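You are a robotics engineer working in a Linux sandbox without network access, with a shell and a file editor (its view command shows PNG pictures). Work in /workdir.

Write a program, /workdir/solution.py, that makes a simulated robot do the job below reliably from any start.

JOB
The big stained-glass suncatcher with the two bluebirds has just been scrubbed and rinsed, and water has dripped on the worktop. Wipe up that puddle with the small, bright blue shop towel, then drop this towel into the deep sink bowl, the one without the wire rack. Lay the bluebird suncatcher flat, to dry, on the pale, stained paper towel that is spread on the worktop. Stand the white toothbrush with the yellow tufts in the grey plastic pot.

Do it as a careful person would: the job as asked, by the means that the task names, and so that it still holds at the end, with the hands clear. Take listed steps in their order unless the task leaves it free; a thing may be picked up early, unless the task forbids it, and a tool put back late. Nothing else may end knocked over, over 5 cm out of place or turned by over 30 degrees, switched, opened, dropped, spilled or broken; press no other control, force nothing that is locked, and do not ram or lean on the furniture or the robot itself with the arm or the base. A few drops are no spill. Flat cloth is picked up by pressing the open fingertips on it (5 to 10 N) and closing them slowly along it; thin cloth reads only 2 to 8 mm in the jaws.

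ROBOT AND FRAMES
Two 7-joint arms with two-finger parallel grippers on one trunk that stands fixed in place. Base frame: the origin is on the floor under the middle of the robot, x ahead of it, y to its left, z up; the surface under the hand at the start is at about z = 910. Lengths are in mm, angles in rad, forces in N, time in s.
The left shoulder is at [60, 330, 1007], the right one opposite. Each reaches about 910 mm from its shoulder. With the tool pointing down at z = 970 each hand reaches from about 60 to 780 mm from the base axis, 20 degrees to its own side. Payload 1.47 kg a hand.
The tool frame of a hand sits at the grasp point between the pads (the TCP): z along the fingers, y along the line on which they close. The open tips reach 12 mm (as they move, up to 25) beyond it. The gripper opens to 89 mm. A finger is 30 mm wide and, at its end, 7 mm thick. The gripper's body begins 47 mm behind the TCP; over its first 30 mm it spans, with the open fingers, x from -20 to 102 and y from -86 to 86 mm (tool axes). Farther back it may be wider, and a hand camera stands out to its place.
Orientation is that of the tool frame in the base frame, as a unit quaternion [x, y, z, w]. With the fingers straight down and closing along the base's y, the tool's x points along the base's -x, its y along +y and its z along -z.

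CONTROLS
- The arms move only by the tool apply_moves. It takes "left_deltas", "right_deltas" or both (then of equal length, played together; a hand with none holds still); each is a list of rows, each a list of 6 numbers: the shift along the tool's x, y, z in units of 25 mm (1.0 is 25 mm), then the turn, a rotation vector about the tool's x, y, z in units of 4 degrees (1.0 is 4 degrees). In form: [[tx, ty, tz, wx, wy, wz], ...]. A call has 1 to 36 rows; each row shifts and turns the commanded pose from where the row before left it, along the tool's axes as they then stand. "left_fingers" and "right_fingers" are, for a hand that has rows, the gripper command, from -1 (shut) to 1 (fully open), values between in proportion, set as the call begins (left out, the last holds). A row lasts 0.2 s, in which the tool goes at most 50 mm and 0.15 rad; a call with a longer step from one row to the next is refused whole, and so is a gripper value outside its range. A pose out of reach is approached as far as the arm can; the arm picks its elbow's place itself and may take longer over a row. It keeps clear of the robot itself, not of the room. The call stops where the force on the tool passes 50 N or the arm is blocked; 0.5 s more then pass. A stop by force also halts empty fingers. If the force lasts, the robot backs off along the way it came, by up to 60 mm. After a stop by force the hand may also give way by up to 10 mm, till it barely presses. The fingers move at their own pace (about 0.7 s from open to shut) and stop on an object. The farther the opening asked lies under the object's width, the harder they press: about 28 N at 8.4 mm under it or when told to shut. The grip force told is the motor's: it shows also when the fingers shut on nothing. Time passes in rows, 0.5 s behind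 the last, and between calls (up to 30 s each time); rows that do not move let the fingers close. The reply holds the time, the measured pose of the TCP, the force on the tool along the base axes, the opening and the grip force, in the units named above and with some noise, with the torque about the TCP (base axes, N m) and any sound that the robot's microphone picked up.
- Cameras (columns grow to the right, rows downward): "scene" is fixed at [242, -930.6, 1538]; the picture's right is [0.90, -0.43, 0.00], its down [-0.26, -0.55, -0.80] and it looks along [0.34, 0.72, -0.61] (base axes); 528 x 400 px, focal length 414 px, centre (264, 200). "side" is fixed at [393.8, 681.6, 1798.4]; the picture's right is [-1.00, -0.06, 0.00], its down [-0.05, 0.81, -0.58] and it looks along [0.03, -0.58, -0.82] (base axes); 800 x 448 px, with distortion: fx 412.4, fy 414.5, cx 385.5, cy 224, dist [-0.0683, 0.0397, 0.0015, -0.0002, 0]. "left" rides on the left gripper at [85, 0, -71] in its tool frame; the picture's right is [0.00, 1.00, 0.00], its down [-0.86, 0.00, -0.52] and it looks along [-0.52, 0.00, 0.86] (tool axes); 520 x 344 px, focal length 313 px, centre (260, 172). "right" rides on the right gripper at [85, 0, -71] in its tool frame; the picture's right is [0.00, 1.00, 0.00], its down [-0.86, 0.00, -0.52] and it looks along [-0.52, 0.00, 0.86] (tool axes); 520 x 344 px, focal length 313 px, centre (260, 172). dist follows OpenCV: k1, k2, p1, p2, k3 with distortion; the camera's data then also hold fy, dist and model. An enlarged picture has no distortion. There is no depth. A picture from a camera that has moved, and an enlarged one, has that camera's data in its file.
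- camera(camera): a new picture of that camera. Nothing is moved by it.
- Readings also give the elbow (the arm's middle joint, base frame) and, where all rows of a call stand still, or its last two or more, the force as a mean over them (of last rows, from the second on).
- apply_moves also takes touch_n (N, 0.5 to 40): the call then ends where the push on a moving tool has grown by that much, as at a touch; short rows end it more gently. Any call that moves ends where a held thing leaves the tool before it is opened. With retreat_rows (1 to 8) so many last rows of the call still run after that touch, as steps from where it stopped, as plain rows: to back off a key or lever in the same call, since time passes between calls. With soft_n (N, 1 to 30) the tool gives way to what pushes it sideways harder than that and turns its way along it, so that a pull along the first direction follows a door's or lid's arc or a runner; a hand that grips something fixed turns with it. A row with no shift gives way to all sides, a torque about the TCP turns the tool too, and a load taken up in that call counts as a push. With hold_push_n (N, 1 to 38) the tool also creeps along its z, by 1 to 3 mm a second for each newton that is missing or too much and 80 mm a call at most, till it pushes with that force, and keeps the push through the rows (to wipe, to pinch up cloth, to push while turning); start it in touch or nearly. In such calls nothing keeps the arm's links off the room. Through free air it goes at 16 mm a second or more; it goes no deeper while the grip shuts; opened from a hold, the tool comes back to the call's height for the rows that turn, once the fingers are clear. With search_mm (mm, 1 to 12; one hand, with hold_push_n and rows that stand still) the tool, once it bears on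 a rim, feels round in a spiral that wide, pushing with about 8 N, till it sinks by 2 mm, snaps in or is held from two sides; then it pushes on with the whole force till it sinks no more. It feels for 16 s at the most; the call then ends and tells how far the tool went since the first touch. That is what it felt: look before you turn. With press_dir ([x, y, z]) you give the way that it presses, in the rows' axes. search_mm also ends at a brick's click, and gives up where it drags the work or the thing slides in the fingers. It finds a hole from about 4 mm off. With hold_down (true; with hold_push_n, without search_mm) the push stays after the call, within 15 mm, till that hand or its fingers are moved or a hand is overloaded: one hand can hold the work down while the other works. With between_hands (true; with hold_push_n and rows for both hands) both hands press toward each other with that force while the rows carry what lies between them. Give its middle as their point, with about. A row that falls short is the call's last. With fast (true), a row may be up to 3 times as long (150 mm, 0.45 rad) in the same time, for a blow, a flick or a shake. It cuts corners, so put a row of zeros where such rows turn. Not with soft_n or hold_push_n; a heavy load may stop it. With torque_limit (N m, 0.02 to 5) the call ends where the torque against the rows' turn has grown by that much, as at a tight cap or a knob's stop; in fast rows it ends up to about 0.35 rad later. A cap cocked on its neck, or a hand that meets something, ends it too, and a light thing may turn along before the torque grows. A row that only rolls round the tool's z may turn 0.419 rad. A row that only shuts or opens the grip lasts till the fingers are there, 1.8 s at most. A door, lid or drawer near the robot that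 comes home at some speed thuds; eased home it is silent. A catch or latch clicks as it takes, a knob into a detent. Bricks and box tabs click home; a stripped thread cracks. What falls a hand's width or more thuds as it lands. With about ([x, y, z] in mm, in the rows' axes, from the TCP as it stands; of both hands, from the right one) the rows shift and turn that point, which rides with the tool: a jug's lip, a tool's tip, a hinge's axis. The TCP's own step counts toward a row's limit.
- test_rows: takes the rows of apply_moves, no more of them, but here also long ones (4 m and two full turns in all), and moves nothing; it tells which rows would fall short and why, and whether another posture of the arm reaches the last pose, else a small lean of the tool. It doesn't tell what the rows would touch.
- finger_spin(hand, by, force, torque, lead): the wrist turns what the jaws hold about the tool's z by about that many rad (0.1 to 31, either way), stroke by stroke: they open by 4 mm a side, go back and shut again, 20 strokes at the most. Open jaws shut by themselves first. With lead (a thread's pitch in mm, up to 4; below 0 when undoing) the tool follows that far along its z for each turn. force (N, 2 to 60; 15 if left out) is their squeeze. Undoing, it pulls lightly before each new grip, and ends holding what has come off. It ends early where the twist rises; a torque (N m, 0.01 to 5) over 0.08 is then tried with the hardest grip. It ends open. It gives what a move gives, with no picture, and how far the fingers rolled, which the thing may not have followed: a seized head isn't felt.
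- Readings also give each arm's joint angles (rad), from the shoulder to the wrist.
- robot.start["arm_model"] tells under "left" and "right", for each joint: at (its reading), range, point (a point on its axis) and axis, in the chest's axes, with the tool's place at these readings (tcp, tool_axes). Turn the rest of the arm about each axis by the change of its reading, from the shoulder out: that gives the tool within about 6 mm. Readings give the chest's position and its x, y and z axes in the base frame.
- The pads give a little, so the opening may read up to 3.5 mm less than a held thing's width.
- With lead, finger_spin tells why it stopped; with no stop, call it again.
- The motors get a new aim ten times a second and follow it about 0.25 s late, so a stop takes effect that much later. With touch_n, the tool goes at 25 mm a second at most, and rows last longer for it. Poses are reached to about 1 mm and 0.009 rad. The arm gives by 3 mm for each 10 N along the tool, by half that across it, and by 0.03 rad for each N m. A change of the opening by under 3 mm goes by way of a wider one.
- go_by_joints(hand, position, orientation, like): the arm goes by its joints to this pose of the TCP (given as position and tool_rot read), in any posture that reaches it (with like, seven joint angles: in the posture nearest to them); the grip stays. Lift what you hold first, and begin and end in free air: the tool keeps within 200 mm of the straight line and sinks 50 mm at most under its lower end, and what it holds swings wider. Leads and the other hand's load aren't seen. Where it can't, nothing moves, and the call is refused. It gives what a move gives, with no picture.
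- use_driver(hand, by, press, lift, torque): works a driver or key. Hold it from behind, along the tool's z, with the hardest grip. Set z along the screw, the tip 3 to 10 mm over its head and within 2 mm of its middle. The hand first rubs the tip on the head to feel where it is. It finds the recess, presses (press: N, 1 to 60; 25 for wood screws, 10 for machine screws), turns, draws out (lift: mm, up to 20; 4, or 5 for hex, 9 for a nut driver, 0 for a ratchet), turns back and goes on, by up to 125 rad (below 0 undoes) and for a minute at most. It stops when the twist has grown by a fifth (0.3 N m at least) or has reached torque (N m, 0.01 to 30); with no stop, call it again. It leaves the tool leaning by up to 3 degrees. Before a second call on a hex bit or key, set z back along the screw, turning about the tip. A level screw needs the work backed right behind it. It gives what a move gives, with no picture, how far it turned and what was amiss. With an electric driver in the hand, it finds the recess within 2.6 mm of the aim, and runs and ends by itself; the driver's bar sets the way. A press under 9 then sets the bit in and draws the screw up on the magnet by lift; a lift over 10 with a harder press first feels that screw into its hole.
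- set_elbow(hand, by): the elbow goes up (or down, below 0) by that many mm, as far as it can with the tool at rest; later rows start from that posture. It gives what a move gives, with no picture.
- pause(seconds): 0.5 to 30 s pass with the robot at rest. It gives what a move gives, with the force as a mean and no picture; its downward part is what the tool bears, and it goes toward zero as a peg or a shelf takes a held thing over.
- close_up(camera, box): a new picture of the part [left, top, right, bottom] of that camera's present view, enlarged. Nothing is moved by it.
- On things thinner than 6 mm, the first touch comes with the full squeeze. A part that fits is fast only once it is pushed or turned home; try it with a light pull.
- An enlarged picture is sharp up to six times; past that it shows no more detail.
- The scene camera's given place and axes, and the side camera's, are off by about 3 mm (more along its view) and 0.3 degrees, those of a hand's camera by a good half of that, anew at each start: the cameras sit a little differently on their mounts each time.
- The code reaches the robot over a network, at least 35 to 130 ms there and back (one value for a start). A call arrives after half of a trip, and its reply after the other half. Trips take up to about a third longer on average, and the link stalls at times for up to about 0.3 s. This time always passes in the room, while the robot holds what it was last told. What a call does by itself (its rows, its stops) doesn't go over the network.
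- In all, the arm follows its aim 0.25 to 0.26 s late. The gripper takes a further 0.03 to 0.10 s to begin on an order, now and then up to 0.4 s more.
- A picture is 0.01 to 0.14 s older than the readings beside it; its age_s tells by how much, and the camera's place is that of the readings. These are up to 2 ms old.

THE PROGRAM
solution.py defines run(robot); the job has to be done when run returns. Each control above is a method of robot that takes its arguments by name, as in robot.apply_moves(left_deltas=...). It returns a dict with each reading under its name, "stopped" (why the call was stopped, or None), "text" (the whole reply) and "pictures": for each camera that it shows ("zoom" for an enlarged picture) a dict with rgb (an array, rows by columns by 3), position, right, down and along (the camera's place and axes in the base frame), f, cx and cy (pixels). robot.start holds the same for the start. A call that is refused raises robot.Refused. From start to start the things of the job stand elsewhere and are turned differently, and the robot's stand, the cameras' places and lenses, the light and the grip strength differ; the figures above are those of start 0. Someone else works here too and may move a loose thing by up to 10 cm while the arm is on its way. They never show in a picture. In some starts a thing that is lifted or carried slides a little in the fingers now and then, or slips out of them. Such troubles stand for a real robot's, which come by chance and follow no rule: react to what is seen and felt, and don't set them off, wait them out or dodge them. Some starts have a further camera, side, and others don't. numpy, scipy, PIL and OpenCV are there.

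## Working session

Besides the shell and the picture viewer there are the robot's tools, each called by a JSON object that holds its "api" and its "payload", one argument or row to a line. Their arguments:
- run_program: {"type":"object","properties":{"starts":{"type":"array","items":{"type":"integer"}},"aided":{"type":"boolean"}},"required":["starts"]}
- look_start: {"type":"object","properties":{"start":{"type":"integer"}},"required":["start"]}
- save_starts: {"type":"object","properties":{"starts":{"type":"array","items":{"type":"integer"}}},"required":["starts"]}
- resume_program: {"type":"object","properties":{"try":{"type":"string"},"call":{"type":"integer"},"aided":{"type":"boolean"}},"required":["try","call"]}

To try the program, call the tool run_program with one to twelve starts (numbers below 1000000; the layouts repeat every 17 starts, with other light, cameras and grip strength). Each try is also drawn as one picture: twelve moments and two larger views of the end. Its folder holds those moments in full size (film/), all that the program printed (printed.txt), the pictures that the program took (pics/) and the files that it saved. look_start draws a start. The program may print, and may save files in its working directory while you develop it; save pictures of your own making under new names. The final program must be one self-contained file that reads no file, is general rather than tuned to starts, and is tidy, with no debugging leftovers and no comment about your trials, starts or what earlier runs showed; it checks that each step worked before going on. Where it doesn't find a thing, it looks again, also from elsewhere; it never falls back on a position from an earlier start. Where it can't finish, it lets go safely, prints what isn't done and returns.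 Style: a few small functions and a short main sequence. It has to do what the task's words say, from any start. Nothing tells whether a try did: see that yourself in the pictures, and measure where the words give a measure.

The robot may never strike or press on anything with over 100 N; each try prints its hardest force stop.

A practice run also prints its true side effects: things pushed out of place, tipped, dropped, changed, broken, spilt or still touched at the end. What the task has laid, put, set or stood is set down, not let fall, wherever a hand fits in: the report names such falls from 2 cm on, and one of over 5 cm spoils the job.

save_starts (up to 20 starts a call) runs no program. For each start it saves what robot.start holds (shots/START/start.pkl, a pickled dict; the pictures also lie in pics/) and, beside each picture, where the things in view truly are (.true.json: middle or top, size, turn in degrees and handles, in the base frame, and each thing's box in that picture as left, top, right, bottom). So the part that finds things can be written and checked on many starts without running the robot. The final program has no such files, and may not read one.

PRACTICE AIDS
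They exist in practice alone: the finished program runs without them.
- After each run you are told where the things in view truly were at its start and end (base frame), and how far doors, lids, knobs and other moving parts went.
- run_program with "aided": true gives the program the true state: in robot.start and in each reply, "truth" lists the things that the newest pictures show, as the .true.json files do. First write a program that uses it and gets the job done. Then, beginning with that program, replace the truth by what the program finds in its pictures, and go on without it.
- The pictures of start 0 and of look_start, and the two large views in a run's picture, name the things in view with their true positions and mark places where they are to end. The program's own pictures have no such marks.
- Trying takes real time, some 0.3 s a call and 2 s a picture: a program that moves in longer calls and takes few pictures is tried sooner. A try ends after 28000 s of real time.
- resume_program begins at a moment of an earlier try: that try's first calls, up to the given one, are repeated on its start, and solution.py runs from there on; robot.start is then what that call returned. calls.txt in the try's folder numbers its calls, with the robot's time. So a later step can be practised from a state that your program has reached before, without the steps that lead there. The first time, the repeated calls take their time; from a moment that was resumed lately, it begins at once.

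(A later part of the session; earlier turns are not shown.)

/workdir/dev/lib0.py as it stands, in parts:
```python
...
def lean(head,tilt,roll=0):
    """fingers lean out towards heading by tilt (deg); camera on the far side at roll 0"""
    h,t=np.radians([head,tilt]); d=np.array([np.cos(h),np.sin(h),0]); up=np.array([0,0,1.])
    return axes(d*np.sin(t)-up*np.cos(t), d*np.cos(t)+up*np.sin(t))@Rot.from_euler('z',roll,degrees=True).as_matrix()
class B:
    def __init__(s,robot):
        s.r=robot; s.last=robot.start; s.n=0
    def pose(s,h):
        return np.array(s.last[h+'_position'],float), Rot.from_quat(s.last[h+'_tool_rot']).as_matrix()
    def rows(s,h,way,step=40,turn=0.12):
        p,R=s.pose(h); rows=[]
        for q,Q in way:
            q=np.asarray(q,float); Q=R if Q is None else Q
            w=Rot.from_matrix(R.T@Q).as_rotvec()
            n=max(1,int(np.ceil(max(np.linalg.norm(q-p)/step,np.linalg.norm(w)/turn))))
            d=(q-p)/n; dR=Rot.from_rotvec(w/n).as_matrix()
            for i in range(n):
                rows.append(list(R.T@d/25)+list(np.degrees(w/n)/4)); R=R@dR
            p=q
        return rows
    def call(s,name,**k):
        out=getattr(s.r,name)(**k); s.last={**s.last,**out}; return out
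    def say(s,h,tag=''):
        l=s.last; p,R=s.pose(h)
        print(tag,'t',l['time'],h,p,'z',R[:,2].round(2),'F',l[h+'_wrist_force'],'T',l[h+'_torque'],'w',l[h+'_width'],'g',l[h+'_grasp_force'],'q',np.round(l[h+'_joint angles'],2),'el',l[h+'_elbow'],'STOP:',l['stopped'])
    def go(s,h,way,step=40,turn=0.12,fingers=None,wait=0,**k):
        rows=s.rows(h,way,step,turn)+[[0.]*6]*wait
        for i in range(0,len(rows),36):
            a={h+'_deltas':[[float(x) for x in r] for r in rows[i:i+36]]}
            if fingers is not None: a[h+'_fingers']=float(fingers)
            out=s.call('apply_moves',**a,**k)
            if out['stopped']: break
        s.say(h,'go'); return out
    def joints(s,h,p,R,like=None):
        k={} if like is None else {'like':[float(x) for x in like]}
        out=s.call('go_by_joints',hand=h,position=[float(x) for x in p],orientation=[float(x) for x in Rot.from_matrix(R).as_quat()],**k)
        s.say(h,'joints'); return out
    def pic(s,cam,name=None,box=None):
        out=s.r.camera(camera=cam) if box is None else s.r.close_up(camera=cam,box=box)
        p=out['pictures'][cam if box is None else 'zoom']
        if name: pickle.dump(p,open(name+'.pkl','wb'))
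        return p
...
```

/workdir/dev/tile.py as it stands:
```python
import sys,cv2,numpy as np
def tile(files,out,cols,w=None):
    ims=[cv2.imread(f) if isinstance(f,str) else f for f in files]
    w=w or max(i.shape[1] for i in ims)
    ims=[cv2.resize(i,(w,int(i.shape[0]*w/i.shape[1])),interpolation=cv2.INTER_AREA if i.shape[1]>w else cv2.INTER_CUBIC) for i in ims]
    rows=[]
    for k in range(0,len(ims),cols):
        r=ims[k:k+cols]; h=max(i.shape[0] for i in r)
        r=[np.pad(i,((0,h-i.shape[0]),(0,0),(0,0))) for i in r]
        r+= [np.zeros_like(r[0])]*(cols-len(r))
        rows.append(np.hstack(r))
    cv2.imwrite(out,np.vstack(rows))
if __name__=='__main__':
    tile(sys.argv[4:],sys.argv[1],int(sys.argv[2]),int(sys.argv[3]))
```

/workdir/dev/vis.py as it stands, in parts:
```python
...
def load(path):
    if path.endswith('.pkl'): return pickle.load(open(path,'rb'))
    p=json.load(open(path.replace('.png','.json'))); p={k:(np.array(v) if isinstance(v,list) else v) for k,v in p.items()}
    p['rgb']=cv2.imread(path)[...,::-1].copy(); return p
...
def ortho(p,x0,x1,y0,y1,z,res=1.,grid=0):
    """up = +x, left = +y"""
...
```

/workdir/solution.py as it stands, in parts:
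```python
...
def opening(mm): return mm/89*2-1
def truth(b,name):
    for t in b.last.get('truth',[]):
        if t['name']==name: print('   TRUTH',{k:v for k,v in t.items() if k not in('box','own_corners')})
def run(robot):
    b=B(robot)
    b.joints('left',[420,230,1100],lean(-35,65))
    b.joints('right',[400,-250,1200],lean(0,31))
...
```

{"api": "run_program", "payload": {
  "starts": [0],
  "aided": true
}}

```text
start 0: the program ran to its end; ended at 38 s after 28 calls; force stops 0; side effects: shop towel is still touched; shop towel was laid on the spill, not wiped over it; picture: runs/003_start0/film.png
truly, at the start (base frame, mm): shop towel middle [861.0, -64.0, 919.0], its own corners [[791.0, 14.0, 916.0], [796.0, -148.0, 922.0], [934.0, -127.0, 937.0], [931.0, 10.0, 925.0]], 82% lying open; deep sink bowl top [525.0, -410.0, 692.0], turned -90.0 degrees; bluebird suncatcher middle [663.0, -282.0, 923.0], turned -88.0 degrees; stained paper towel middle [635.0, 45.0, 911.0], its own corners [[493.0, 155.0, 910.0], [499.0, -72.0, 911.0], [777.0, -65.0, 912.0], [771.0, 162.0, 911.0]], 100% lying open; yellow tufted toothbrush middle [346.0, 140.0, 916.0], turned -91.0 degrees; brush pot top [373.0, 447.0, 914.0], turned 73.0 degrees; brush pot middle [373.0, 447.0, 960.0], turned 73.0 degrees; towel unit drawer middle [464.0, 30.0, 788.0], slid to 0.0 (shut 0.0, open 475.0)
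truly, at the end (base frame, mm): shop towel middle [610.0, -59.0, 1059.0], its own corners [[559.0, -23.0, 1104.0], [559.0, -111.0, 1096.0], [658.0, -122.0, 1029.0], [649.0, 4.0, 1007.0]], 40% lying open; deep sink bowl top [525.0, -410.0, 692.0], turned -90.0 degrees; bluebird suncatcher middle [663.0, -282.0, 923.0], turned -88.0 degrees; stained paper towel middle [635.0, 45.0, 911.0], its own corners [[493.0, 155.0, 910.0], [499.0, -72.0, 911.0], [777.0, -65.0, 912.0], [771.0, 162.0, 911.0]], 100% lying open; yellow tufted toothbrush middle [346.0, 140.0, 916.0], turned -91.0 degrees; brush pot top [373.0, 447.0, 914.0], turned 73.0 degrees; brush pot middle [373.0, 447.0, 960.0], turned 73.0 degrees; heart suncatcher middle [543.0, 470.0, 912.0], turned -82.0 degrees; polish bottle cap middle [880.0, 130.0, 1053.0], turned -85.0 degrees; towel unit drawer middle [464.0, 30.0, 788.0], slid to 0.0 (shut 0.0, open 475.0); polish bottle middle [880.0, 130.0, 984.0], turned -85.0 degrees; supply unit drawer middle [464.0, 430.0, 788.0], slid to 0.0 (shut 0.0, open 475.0); patina bottle cap middle [885.0, 200.0, 1053.0], turned -100.0 degrees; fresh paper towel middle [827.0, -200.0, 1393.0], its own corners [[808.0, -87.0, 1289.0], [808.0, -313.0, 1289.0], [895.0, -313.0, 1446.0], [895.0, -87.0, 1446.0]], 42% lying open; star suncatcher middle [697.0, 473.0, 912.0], turned -76.0 degrees; patina bottle middle [885.0, 200.0, 984.0], turned -100.0 degrees
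truly, parts that move: towel unit drawer slides from 0 (shut) to 475 (open) mm: 0 at the start, 0 to 0 on the way, 0 at the end; supply unit drawer slides from 0 (shut) to 475 (open) mm: 0 at the start, 0 to 0 on the way, 0 at the end; mixer tap spout turns from 0 (shut) to 60 (open) degrees: 0 at the start, 0 to 0 on the way, 0 at the end
-0.74] F [-0.4, 1.0, 0.1] T [0.0, 0.02, -0.03] w 70.2 g 0.0 q [-2.36 -0.94  2.46  1.18  0.54  0.46  0.05] el [268.2, -171.0, 1145.6] STOP: None
go t 17.7 right [826.8 -63.9 935.1] z [ 0.67  0.06 -0.74] F [-0.2, 0.4, 1.2] T [-0.02, -0.01, 0.02] w 70.2 g 0.3 q [-2.36 -0.97  2.47  1.18  0.56  0.44  0.04] el [271.7, -166.5, 1139.0] STOP: stopped in row 7 (right hand): the force on the tool changed by as much as was asked; the commanded pose now lies on the row's line, as far along as the tool got
pause t 18.8 right [826.3 -64.8 935.2] z [ 0.67  0.06 -0.74] F [0.2, -0.1, 0.7] T [0.03, -0.01, 0.04] w 70.2 g 0.5 q [-2.36 -0.97  2.47  1.18  0.56  0.44  0.04] el [270.9, -166.2, 1141.1] STOP: None
go t 20.5 right [827.2 -64.1 937. ] z [ 0.68  0.06 -0.73] F [0.2, -0.1, 7.0] T [0.0, -0.02, 0.02] w 54.5 g 0.9 q [-2.36 -0.97  2.47  1.19  0.56  0.42  0.04] el [267.5, -164.0, 1136.7] STOP: None
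go t 22.1 right [827.1 -63.4 938.7] z [ 0.68  0.05 -0.73] F [-1.1, -0.4, 7.8] T [0.04, 0.02, -0.01] w 38.7 g 1.7 q [-2.35 -0.97  2.46  1.18  0.56  0.43  0.05] el [271.8, -166.0, 1135.9] STOP: None
go t 23.7 right [827.5 -64.5 939.6] z [ 0.68  0.05 -0.73] F [-0.9, -0.9, 7.3] T [0.04, -0.05, -0.03] w 24.5 g 0.5 q [-2.35 -0.97  2.46  1.18  0.56  0.43  0.05] el [267.6, -164.7, 1138.8] STOP: None
go t 25.3 right [827.3 -64.1 939.5] z [ 0.68  0.06 -0.73] F [-0.2, -0.3, 6.8] T [0.02, -0.07, 0.0] w 9.8 g 1.2 q [-2.35 -0.97  2.46  1.19  0.56  0.43  0.04] el [267.6, -164.7, 1138.8] STOP: None
go t 31.3 right [827.5 -65.  939.2] z [ 0.67  0.06 -0.74] F [-0.8, -0.8, 6.6] T [-0.05, -0.03, -0.01] w 2.6 g 10.6 q [-2.36 -0.97  2.46  1.18  0.56  0.44  0.04] el [271.2, -167.8, 1138.1] STOP: None
go t 35.0 right [ 770.3  -63.3 1113.7] z [ 0.67  0.06 -0.74] F [0.0, -0.1, -0.2] T [0.02, -0.02, -0.03] w 2.3 g 10.0 q [-2.18 -0.67  2.28  1.22  0.43  0.73  0.11] el [209.3, -180.6, 1215.0] STOP: None
   TRUTH {'name': 'shop towel', 'centre': [806.0, -62.0, 1090.0], 'corners': [[858.0, -130.0, 1088.0], [871.0, 1.0, 1085.0], [738.0, -23.0, 1090.0], [742.0, -111.0, 1074.0]], 'top_z': 1112.0, 'lies_open': 0.53}
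go t 37.7 right [ 598.9  -58.8 1100.3] z [ 0.   -0.01 -1.  ] F [0.2, 0.4, 0.1] T [0.01, 0.01, -0.02] w 2.3 g 9.5 q [-2.28 -0.64  2.37  0.88  0.44  1.75  0.1 ] el [219.4, -197.5, 1220.2] STOP: None
   TRUTH {'name': 'shop towel', 'centre': [610.0, -59.0, 1059.0], 'corners': [[649.0, 4.0, 1007.0], [560.0, -23.0, 1105.0], [559.0, -111.0, 1097.0], [658.0, -122.0, 1029.0]], 'top_z': 1117.0, 'lies_open': 0.4}
```

```bash
cd /workdir; head -8 runs/003_start0/printed.txt | cut -c1-260; P=runs/003_start0/pics; ls $P | grep png | tr '\n' ' '; python3 dev/tile.py view/a.png 3 520 $(ls $P/*.png | grep -v 000_ | head -12)
```

```text
joints t 2.3 left [ 419.9  229.9 1100.2] z [ 0.74 -0.52 -0.42] F [-0.2, 0.6, -1.6] T [0.02, 0.0, -0.01] w 88.7 g 0.1 q [ 0.18 -1.01  0.01  2.86  1.15  0.44 -1.29] el [-158.9, 369.5, 1209.3] STOP: None
joints t 5.7 right [ 400.1 -250.3 1199.4] z [ 0.51 -0.   -0.86] F [-0.9, -0.4, -0.1] T [-0.03, 0.03, 0.02] w 88.8 g 0.0 q [-0.37 -0.88  0.36  2.21  0.32  1.23 -0.07] el [-114.3, -241.4, 1230.1] STOP: None
go t 7.7 right [ 600.4  -96.5 1102.1] z [ 0.66  0.12 -0.74] F [0.0, -0.5, 0.0] T [0.01, -0.02, 0.04] w 88.8 g 0.0 q [-0.75 -0.23  1.13  2.07  0.06  0.45  0.23] el [58.6, -265.8, 1297.4] STOP: None
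pause t 9.3 right [ 600.5  -96.4 1102.4] z [ 0.66  0.12 -0.74] F [-0.7, -0.3, -0.4] T [0.02, -0.01, 0.0] w 88.8 g 0.0 q [-0.75 -0.23  1.13  2.07  0.06  0.45  0.23] el [58.9, -264.3, 1296.5] STOP: None
go t 10.1 right [ 600.1 -101.  1099.9] z [ 0.66  0.12 -0.75] F [-0.4, 0.6, 0.3] T [-0.04, -0.04, 0.03] w 88.8 g 0.1 q [-0.74 -0.23  1.11  2.08  0.07  0.45  0.21] el [58.2, -266.6, 1299.9] STOP: None
pause t 11.7 right [ 600.1 -100.8 1100.1] z [ 0.66  0.12 -0.75] F [-0.5, 0.7, 0.2] T [-0.02, 0.04, 0.02] w 88.8 g 0.1 q [-0.74 -0.23  1.11  2.08  0.07  0.45  0.21] el [58.2, -266.6, 1299.9] STOP: None
go t 14.3 right [824.9 -67.7 968.4] z [ 0.66  0.06 -0.75] F [-0.4, -0.5, -0.3] T [0.01, 0.01, 0.01] w 70.2 g 0.0 q [-2.35 -0.93  2.43  1.16  0.56  0.52  0.04] el [266.2, -170.2, 1148.3] STOP: None
go t 15.5 right [825.  -66.2 951.8] z [ 0.67  0.06 -0.74] F [-0.4, 1.0, 0.1] T [0.0, 0.02, -0.03] w 70.2 g 0.0 q [-2.36 -0.94  2.46  1.18  0.54  0.46  0.05] el [268.2, -171.0, 1145.6] STOP: None
000_left.png 000_right.png 000_scene.png 000_side.png 011_right.png 012_left.png 016_left.png 024_right.png 025_left.png 027_left.png 028_right.png 029_scene.png 031_left.png 032_right.png 033_scene.png 
```

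View /workdir/view/a.png

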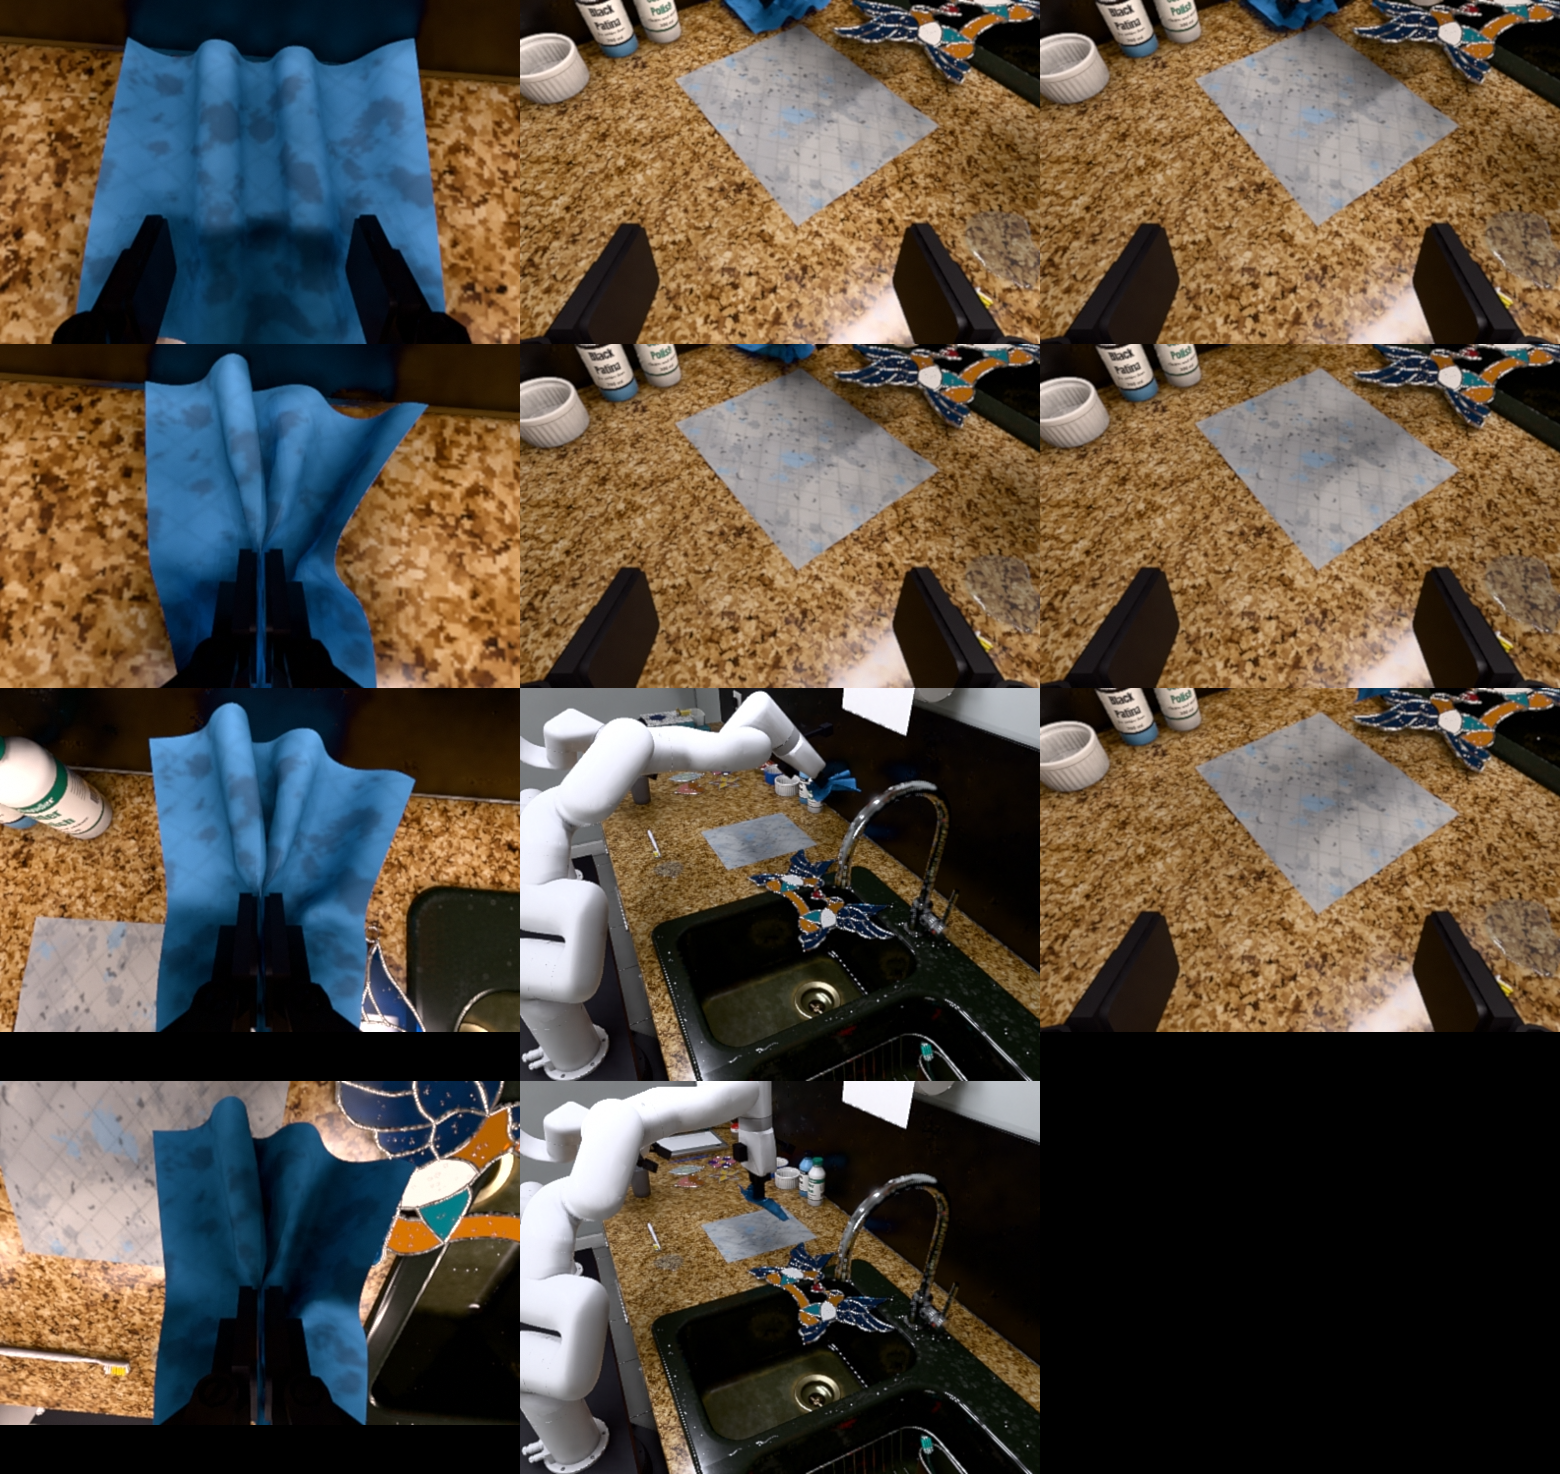

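```bash
cd /workdir; python3 -c "
import sys; sys.path.insert(0,'dev')
from vis import *
from tile import tile
ims=[]
for f in ['runs/002_start0/r0.pkl','shots/0/pics/000_right.png','shots/0/pics/000_left.png']:
    ims.append(ortho(load(f),270,450,-80,120,910,0.45,50))
tile(ims,'view/a.png',3)
"; cat runs/003_start0/calls.txt | tail -12
python3 - <<'E'
import re
s=open('/workdir/dev/lib0.py').read()
s=s.replace("s.r=robot; s.last=robot.start; s.n=0","s.r=robot; s.last=robot.start; s.n=0; s.cmd={}\n        if 'left_position' not in s.last: s.call('pause',seconds=0.5)")
s=s.replace("p,R=s.pose(h); rows=[]","p,R=s.cmd.get(h) or s.pose(h); rows=[]")
s=s.replace("            p=q\n        return rows","            p=q\n        s.end=(p,R)\n        return rows")
s=s.replace("        s.say(h,'go'); return out","        s.cmd[h]=(s.pose(h)[0],s.end[1]) if out['stopped'] or 'hold_push_n' in k else s.end\n        s.say(h,'go'); return out")
s=s.replace("        s.say(h,'joints'); return out","        s.cmd[h]=(np.array(p,float),R); s.say(h,'joints'); return out")
s=s.replace("'STOP:',l['stopped'])","'STOP:',(l['stopped'] or '')[:70])")
s+='''
def truth(b,name):
    for t in b.last.get('truth',[]):
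        if t['name']==name: print('   TRUTH',{k:v for k,v in t.items() if k not in('box','own_corners')})
def down(b,h): return [float(x) for x in b.pose(h)[1].T@[0,0,-1]]
'''
open('/workdir/dev/lib0.py','w').write(s)
E
cat > dev/e3.py <<'E'
def run(robot):
    b=B(robot)
    b.joints('left',[330,260,1180],lean(-90,50))
    b.go('left',[([340,170,1130],None)])
    b.pic('left','l0')
    R=lean(0,25)
    b.go('right',[([300,-70,1050],R),([300,-70,960],R)],step=25,wait=2)
    b.pic('left','l1')
    b.go('right',[([300,-70,905],None)],step=4,touch_n=4)
    b.go('right',[],wait=3,hold_push_n=6,press_dir=down(b,'right'))
    b.pic('left','l2')
    p=b.cmd['right'][0]
    b.go('right',[(p+[0,45,0],None),(p,None)],step=8,hold_push_n=6,press_dir=down(b,'right'))
    p=b.cmd['right'][0]
    b.go('right',[(p+[0,0,60],None),(p+[0,-80,100],None)],step=15)
    b.pic('left','l3')
    b.pic('left','l3z',[130,60,390,232])
E
cat dev/lib0.py dev/e3.py > solution.py
```

```text
17 25.3 s apply_moves
18 31.3 s apply_moves
19 31.3 s camera
20 31.4 s camera
21 35.0 s apply_moves
22 35.1 s camera
23 35.2 s camera
24 35.3 s camera
25 37.7 s apply_moves
26 37.8 s camera
27 37.9 s camera
28 38.0 s camera
```

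View /workdir/view/a.png

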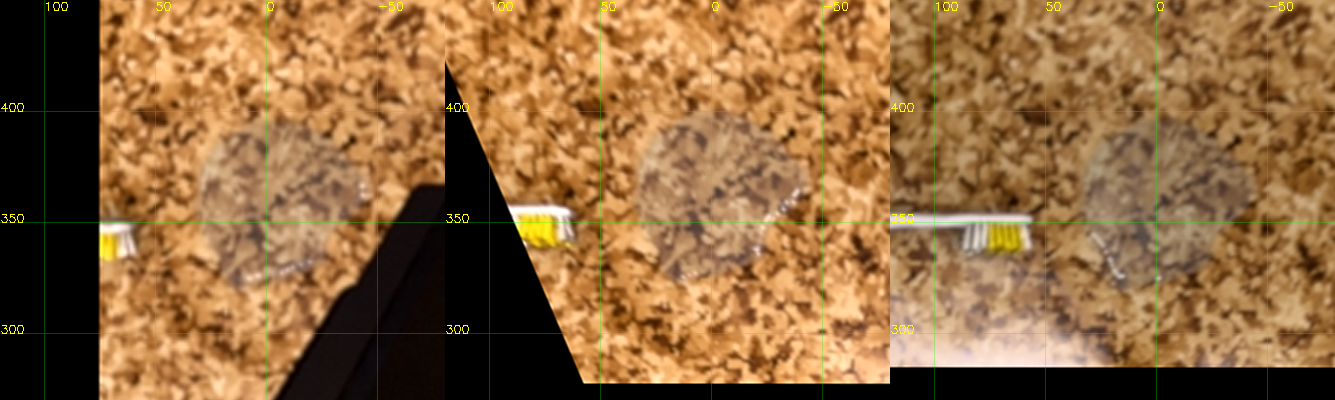

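{"api": "resume_program", "payload": {
  "try": "003_start0",
  "call": 25,
  "aided": true
}}

```text
start 0: the program ran to its end; ended at 55 s after 12 calls; force stops 0; side effects: shop towel is still touched; picture: runs/004_start0/film.png
truly, at the start (base frame, mm): shop towel middle [861.0, -64.0, 919.0], its own corners [[791.0, 14.0, 916.0], [796.0, -148.0, 922.0], [934.0, -127.0, 937.0], [931.0, 10.0, 925.0]], 82% lying open; deep sink bowl top [525.0, -410.0, 692.0], turned -90.0 degrees; bluebird suncatcher middle [663.0, -282.0, 923.0], turned -88.0 degrees; stained paper towel middle [635.0, 45.0, 911.0], its own corners [[493.0, 155.0, 910.0], [499.0, -72.0, 911.0], [777.0, -65.0, 912.0], [771.0, 162.0, 911.0]], 100% lying open; yellow tufted toothbrush middle [346.0, 140.0, 916.0], turned -91.0 degrees; brush pot top [373.0, 447.0, 914.0], turned 73.0 degrees; brush pot middle [373.0, 447.0, 960.0], turned 73.0 degrees; towel unit drawer middle [464.0, 30.0, 788.0], slid to 0.0 (shut 0.0, open 475.0)
truly, at the end (base frame, mm): shop towel middle [320.0, -159.0, 1001.0], its own corners [[263.0, -107.0, 988.0], [256.0, -196.0, 1004.0], [360.0, -229.0, 1019.0], [363.0, -148.0, 936.0]], 36% lying open; deep sink bowl top [525.0, -410.0, 692.0], turned -90.0 degrees; bluebird suncatcher middle [663.0, -282.0, 923.0], turned -88.0 degrees; stained paper towel middle [635.0, 45.0, 911.0], its own corners [[493.0, 155.0, 910.0], [499.0, -72.0, 911.0], [777.0, -65.0, 912.0], [771.0, 162.0, 911.0]], 100% lying open; yellow tufted toothbrush middle [346.0, 140.0, 916.0], turned -91.0 degrees; brush pot top [373.0, 447.0, 914.0], turned 73.0 degrees; brush pot middle [373.0, 447.0, 960.0], turned 73.0 degrees; towel unit drawer middle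 [464.0, 30.0, 788.0], slid to 0.0 (shut 0.0, open 475.0); heart suncatcher middle [543.0, 470.0, 912.0], turned -82.0 degrees
truly, parts that move: towel unit drawer slides from 0 (shut) to 475 (open) mm: 0 at the start, 0 to 0 on the way, 0 at the end; supply unit drawer slides from 0 (shut) to 475 (open) mm: 0 at the start, 0 to 0 on the way, 0 at the end; mixer tap spout turns from 0 (shut) to 60 (open) degrees: 0 at the start, 0 to 0 on the way, 0 at the end
joints t 39.7 left [ 330.1  259.7 1180.2] z [ 0.   -0.77 -0.64] F [-0.9, 0.8, 0.5] T [0.01, 0.0, 0.01] w 88.7 g 0.1 q [ 0.64 -0.88 -0.63  2.24  0.39  1.51 -1.4 ] el [-81.2, 474.7, 1225.6] STOP: 
go t 40.9 left [ 337.   171.  1129.2] z [-0.   -0.77 -0.64] F [-0.4, 0.2, 1.0] T [0.01, -0.03, 0.0] w 88.7 g 0.0 q [ 0.67 -0.84 -0.49  2.44  0.5   1.24 -1.4 ] el [-73.0, 466.2, 1236.4] STOP: 
go t 45.4 right [298.3 -70.2 957.8] z [ 0.42  0.   -0.91] F [0.3, -0.5, 0.2] T [0.01, -0.05, -0.02] w 2.5 g 10.2 q [-1.63  0.63  2.7   2.65 -0.78  1.02  1.53] el [74.0, -465.8, 1271.4] STOP: 
go t 47.5 right [298.9 -71.3 939.8] z [ 0.42  0.   -0.91] F [0.6, -0.1, 2.1] T [0.03, 0.01, 0.02] w 2.5 g 10.0 q [-1.62  0.61  2.67  2.68 -0.82  0.96  1.56] el [74.7, -460.0, 1273.4] STOP: stopped in row 7 (right hand): the force on the tool changed by as muc
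go t 48.7 right [298.1 -71.1 939.5] z [ 0.43  0.   -0.9 ] F [0.0, -0.8, 6.5] T [-0.02, 0.0, -0.01] w 2.5 g 10.0 q [-1.62  0.61  2.68  2.69 -0.82  0.96  1.57] el [75.8, -461.1, 1274.2] STOP: 
go t 51.8 right [297.7 -69.1 939.5] z [ 0.43  0.01 -0.9 ] F [1.1, 1.9, 6.6] T [0.06, 0.0, 0.01] w 2.5 g 10.2 q [-1.59  0.62  2.65  2.68 -0.84  0.97  1.58] el [80.0, -462.5, 1273.2] STOP: 
go t 54.4 right [ 297.3 -149.8 1033.6] z [ 0.42  0.01 -0.91] F [-0.3, 0.1, -0.3] T [0.0, -0.01, 0.04] w 2.5 g 9.7 q [-1.66  1.01  2.76  2.63 -0.75  1.37  1.35] el [57.3, -554.7, 1204.1] STOP:
```

```bash
cd /workdir; P=runs/004_start0/pics; ls $P | grep png | tr '\n' ' '; python3 dev/tile.py view/a.png 3 520 $(ls $P/*.png | grep -v 000_ | head -12)
```

```text
035_left.png 038_left.png 041_left.png 045_left.png 046_zoom.png 
```

View /workdir/view/a.png

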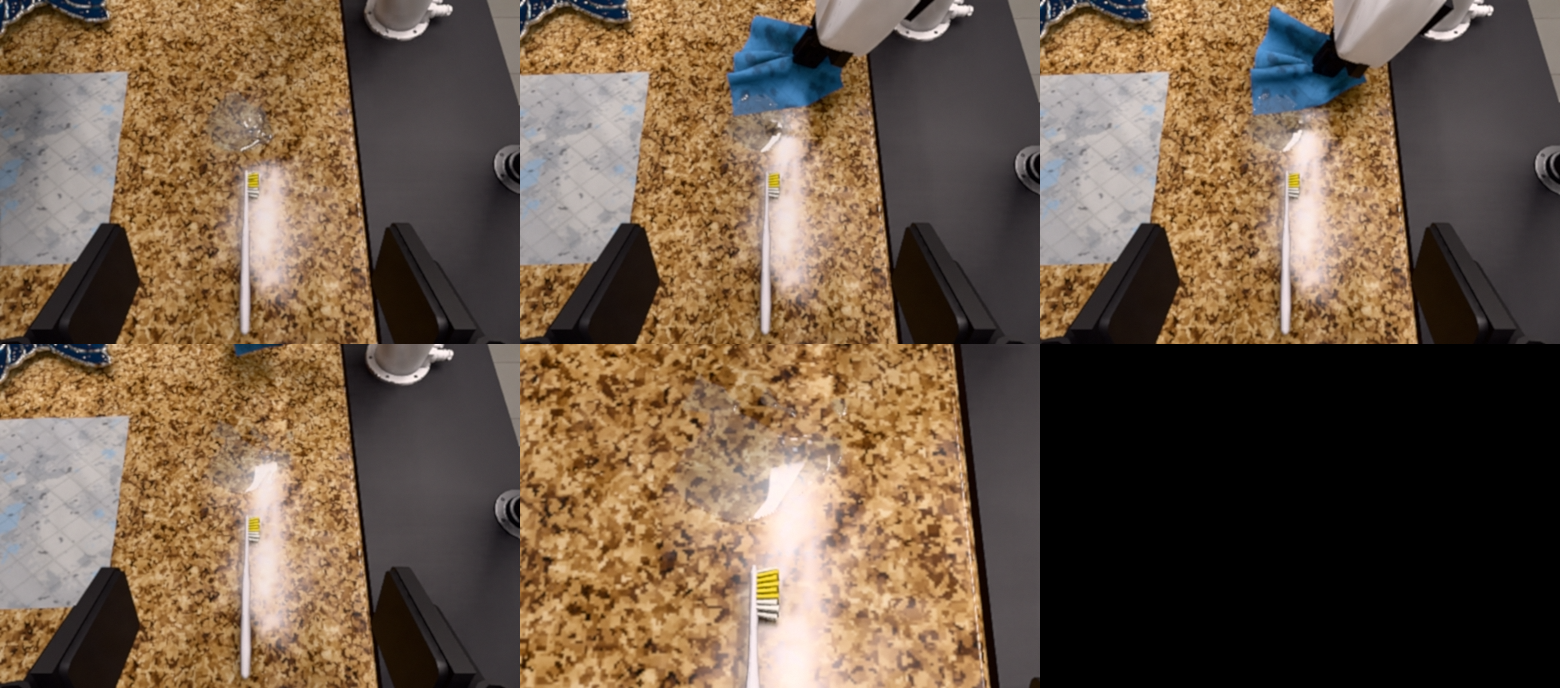

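```bash
cd /workdir; cat runs/004_start0/calls.txt | tail -14; cat > dev/e4.py <<'E'
def run(robot):
    b=B(robot)
    b.joints('left',[380,260,1180],lean(-90,50))
    b.go('left',[([400,150,1130],None)],wait=1)
    Z=[110,50,370,222]
    b.pic('left','l0',Z)
    R=lean(0,25)
    def away(n):
        p=b.cmd['right'][0]
        b.go('right',[(p+[0,0,60],None),([350,-170,1030],None)],step=20)
        b.pic('left',n,Z); truth(b,'yellow tufted toothbrush')
    def touch(x,y):
        b.go('right',[([x,y,1030],R),([x,y,955],R)],step=25,wait=1)
        b.go('right',[([x,y,905],None)],step=4,touch_n=4)
        b.go('right',[],wait=2,hold_push_n=6,press_dir=down(b,'right'))
    def stroke(pts):
        z=b.cmd['right'][0][2]
        b.go('right',[([x,y,z],None) for x,y in pts],step=10,hold_push_n=6,press_dir=down(b,'right'))
    touch(300,-30); stroke([(400,-30)]); b.pic('left','l1a',Z); away('l1')
    touch(300,-5); stroke([(400,-5)]); b.pic('left','l2a',Z); away('l2')
    touch(300,20); stroke([(400,20)]); b.pic('left','l3a',Z); away('l3')
E
cat dev/lib0.py dev/e4.py > solution.py
```

```text
24 35.3 s camera
25 37.7 s apply_moves
26 39.7 s go_by_joints
27 40.9 s apply_moves
28 41.0 s camera
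29 45.4 s apply_moves
30 45.5 s camera
31 47.5 s apply_moves
32 48.7 s apply_moves
33 48.8 s camera
34 51.8 s apply_moves
35 54.4 s apply_moves
36 54.5 s camera
37 54.5 s close_up
```

{"api": "resume_program", "payload": {
  "try": "003_start0",
  "call": 25,
  "aided": true
}}

```text
start 0: the program ran to its end; ended at 77 s after 24 calls; force stops 0; side effects: shop towel is still touched; picture: runs/005_start0/film.png
truly, at the start (base frame, mm): shop towel middle [861.0, -64.0, 919.0], its own corners [[791.0, 14.0, 916.0], [796.0, -148.0, 922.0], [934.0, -127.0, 937.0], [931.0, 10.0, 925.0]], 82% lying open; deep sink bowl top [525.0, -410.0, 692.0], turned -90.0 degrees; bluebird suncatcher middle [663.0, -282.0, 923.0], turned -88.0 degrees; stained paper towel middle [635.0, 45.0, 911.0], its own corners [[493.0, 155.0, 910.0], [499.0, -72.0, 911.0], [777.0, -65.0, 912.0], [771.0, 162.0, 911.0]], 100% lying open; yellow tufted toothbrush middle [346.0, 140.0, 916.0], turned -91.0 degrees; brush pot top [373.0, 447.0, 914.0], turned 73.0 degrees; brush pot middle [373.0, 447.0, 960.0], turned 73.0 degrees; towel unit drawer middle [464.0, 30.0, 788.0], slid to 0.0 (shut 0.0, open 475.0)
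truly, at the end (base frame, mm): shop towel middle [370.0, -177.0, 998.0], its own corners [[317.0, -147.0, 976.0], [309.0, -217.0, 999.0], [438.0, -223.0, 1016.0], [369.0, -162.0, 957.0]], 32% lying open; deep sink bowl top [525.0, -410.0, 692.0], turned -90.0 degrees; bluebird suncatcher middle [663.0, -282.0, 923.0], turned -88.0 degrees; stained paper towel middle [635.0, 45.0, 911.0], its own corners [[493.0, 155.0, 910.0], [499.0, -72.0, 911.0], [777.0, -65.0, 912.0], [771.0, 162.0, 911.0]], 100% lying open; yellow tufted toothbrush middle [346.0, 140.0, 916.0], turned -91.0 degrees; brush pot top [373.0, 447.0, 914.0], turned 73.0 degrees; towel unit drawer middle [464.0, 30.0, 788.0], slid to 0.0 (shut 0.0, open 475.0); brush pot middle [373.0, 447.0, 960.0], turned 73.0 degrees; heart suncatcher middle [543.0, 470.0, 912.0], turned -82.0 degrees; supply unit drawer middle [464.0, 430.0, 788.0], slid to 0.0 (shut 0.0, open 475.0)
truly, parts that move: towel unit drawer slides from 0 (shut) to 475 (open) mm: 0 at the start, 0 to 0 on the way, 0 at the end; supply unit drawer slides from 0 (shut) to 475 (open) mm: 0 at the start, 0 to 0 on the way, 0 at the end; mixer tap spout turns from 0 (shut) to 60 (open) degrees: 0 at the start, 0 to 0 on the way, 0 at the end
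hbrush', 'centre': [346.0, 140.0, 916.0], 'size': [12.0, 18.0, 159.0], 'yaw': -91.0, 'tilt': 89, 'foot_top_z': [909.0, 922.0]}
go t 56.6 right [303.7  -6.3 951.3] z [ 0.43  0.   -0.9 ] F [-0.6, -0.3, 0.6] T [0.01, 0.0, 0.01] w 2.5 g 10.1 q [-1.49  0.38  2.62  2.49 -0.75  0.94  1.6 ] el [91.1, -392.0, 1297.5] STOP: 
go t 58.2 right [300.4  -4.7 940.2] z [ 0.43  0.   -0.9 ] F [0.4, -1.1, 1.4] T [0.03, -0.01, 0.04] w 2.5 g 10.3 q [-1.51  0.36  2.64  2.5  -0.75  0.9   1.61] el [88.9, -387.2, 1300.1] STOP: stopped in row 5 (right hand): the force on the tool changed by as muc
go t 59.2 right [301.1  -4.7 939.4] z [ 0.43  0.01 -0.9 ] F [-2.1, 0.1, 5.3] T [0.05, 0.08, 0.03] w 2.5 g 10.1 q [-1.51  0.36  2.64  2.51 -0.76  0.9   1.61] el [87.8, -390.5, 1299.0] STOP: 
go t 61.8 right [399.8  -4.4 939.6] z [ 0.42  0.01 -0.91] F [-2.0, -0.6, 5.2] T [-0.01, 0.08, 0.01] w 2.5 g 9.9 q [-1.5   0.18  2.39  2.35 -0.7   0.74  1.37] el [96.9, -341.8, 1303.6] STOP: 
go t 64.9 right [ 350.5 -171.7 1027.4] z [ 0.43  0.01 -0.9 ] F [-0.2, 1.3, -0.1] T [0.0, 0.02, 0.01] w 2.5 g 9.9 q [-1.75  0.97  2.63  2.61 -0.83  1.27  1.22] el [45.7, -547.2, 1210.4] STOP: 
   TRUTH {'name': 'yellow tufted toothbrush', 'centre': [346.0, 140.0, 916.0], 'size': [12.0, 18.0, 159.0], 'yaw': -91.0, 'tilt': 89, 'foot_top_z': [909.0, 922.0]}
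go t 68.0 right [300.4  21.5 950.7] z [ 0.43  0.   -0.9 ] F [0.5, 0.0, -0.8] T [0.02, 0.0, -0.01] w 2.5 g 9.8 q [-1.43  0.29  2.6   2.41 -0.71  0.92  1.6 ] el [92.4, -365.4, 1302.0] STOP: 
go t 69.6 right [300.9  19.7 939.9] z [ 0.43  0.   -0.9 ] F [-0.5, -0.6, 1.0] T [0.01, 0.03, 0.0] w 2.5 g 9.9 q [-1.43  0.27  2.59  2.43 -0.73  0.89  1.62] el [93.5, -360.5, 1300.5] STOP: stopped in row 5 (right hand): the force on the tool changed by as muc
go t 70.6 right [300.2  19.8 939.6] z [ 0.43  0.   -0.9 ] F [-0.2, -1.5, 6.2] T [-0.02, 0.01, -0.01] w 2.5 g 9.6 q [-1.43  0.28  2.59  2.44 -0.73  0.89  1.62] el [95.5, -364.0, 1298.6] STOP: 
go t 73.2 right [398.4  21.3 939.7] z [ 0.42  0.01 -0.91] F [-2.3, 0.8, 5.8] T [0.02, 0.1, 0.01] w 2.5 g 9.9 q [-1.43  0.1   2.36  2.29 -0.63  0.73  1.36] el [95.8, -316.7, 1303.4] STOP: 
go t 76.5 right [ 351.6 -172.  1029.1] z [ 0.42  0.01 -0.91] F [-0.2, -0.1, 0.0] T [0.01, 0.01, 0.0] w 2.5 g 10.0 q [-1.71  0.99  2.61  2.6  -0.86  1.3   1.24] el [56.3, -551.0, 1208.4] STOP: 
   TRUTH {'name': 'yellow tufted toothbrush', 'centre': [346.0, 140.0, 916.0], 'size': [12.0, 18.0, 159.0], 'yaw': -91.0, 'tilt': 89, 'foot_top_z': [909.0, 922.0]}
```

```bash
cd /workdir; python3 -c "
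import sys; sys.path.insert(0,'dev')
from vis import *
from tile import tile
ims=[]
for f in ['l0','l1','l2','l3','l0','l1a','l2a','l3a']:
    ims.append(ortho(load('runs/005_start0/'+f+'.pkl'),280,470,-90,100,910,0.5,50))
tile(ims,'view/a.png',4)
"
```

```text
(no output)
```

View /workdir/view/a.png

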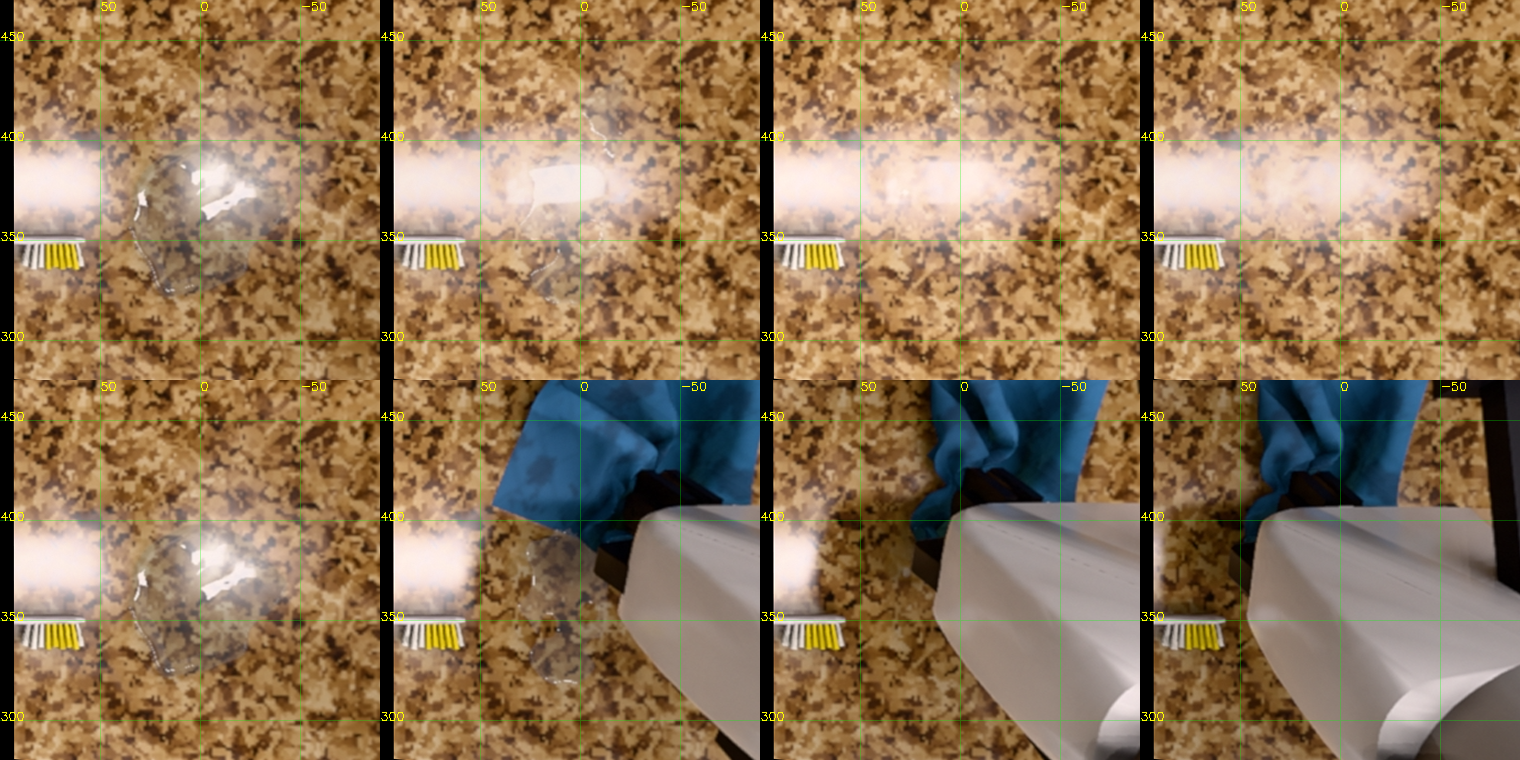

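```bash
cd /workdir; tail -3 runs/005_start0/calls.txt; cat > dev/e5.py <<'E'
def fine(b,h,p,R,**k):
    b.go(h,[(p,R)],wait=1,**k)
    for i in range(2):
        e=np.array(p)-b.pose(h)[0]
        if np.linalg.norm(e)<0.7: break
        b.go(h,[(b.cmd[h][0]+e,None)],wait=1)
def run(robot):
    b=B(robot)
    b.go('left',[([400,230,1130],lean(-60,70))],wait=1)
    b.go('right',[([390,-390,1030],lean(0,10)),([390,-390,840],None)],step=25,wait=1)
    b.pic('right','r0')
    b.go('right',[],wait=4,fingers=1)
    b.pic('right','r1')
    b.go('right',[([390,-390,1050],None),([420,-330,1100],lean(0,31))],step=25,wait=1)
    b.pic('right','r2'); truth(b,'shop towel')
    R=lean(-88,25); g=np.array([625.5,-283.3,0])
    b.go('right',[([450,-250,1080],lean(-45,25)),([625,-283,1020],R)],step=30,wait=1)
    b.pic('right','r3')
    fine(b,'right',g+[0,6,955],R)
    b.pic('right','r4'); b.pic('scene','s4')
    b.go('right',[(b.cmd['right'][0]+[0,0,-27],None)],step=4,touch_n=3,wait=1)
    b.pic('right','r5')
    b.go('right',[],wait=5,fingers=-1)
    b.pic('right','r6'); truth(b,'bluebird suncatcher')
    b.go('right',[(b.cmd['right'][0]+[0,0,30],None)],step=5,wait=3)
    b.call('camera',camera='right'); truth(b,'bluebird suncatcher')
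    b.call('pause',seconds=2); b.say('right')
    b.pic('scene','s5')
E
cat dev/lib0.py dev/e5.py > solution.py
```

```text
47 73.2 s close_up
48 76.5 s apply_moves
49 76.5 s close_up
```

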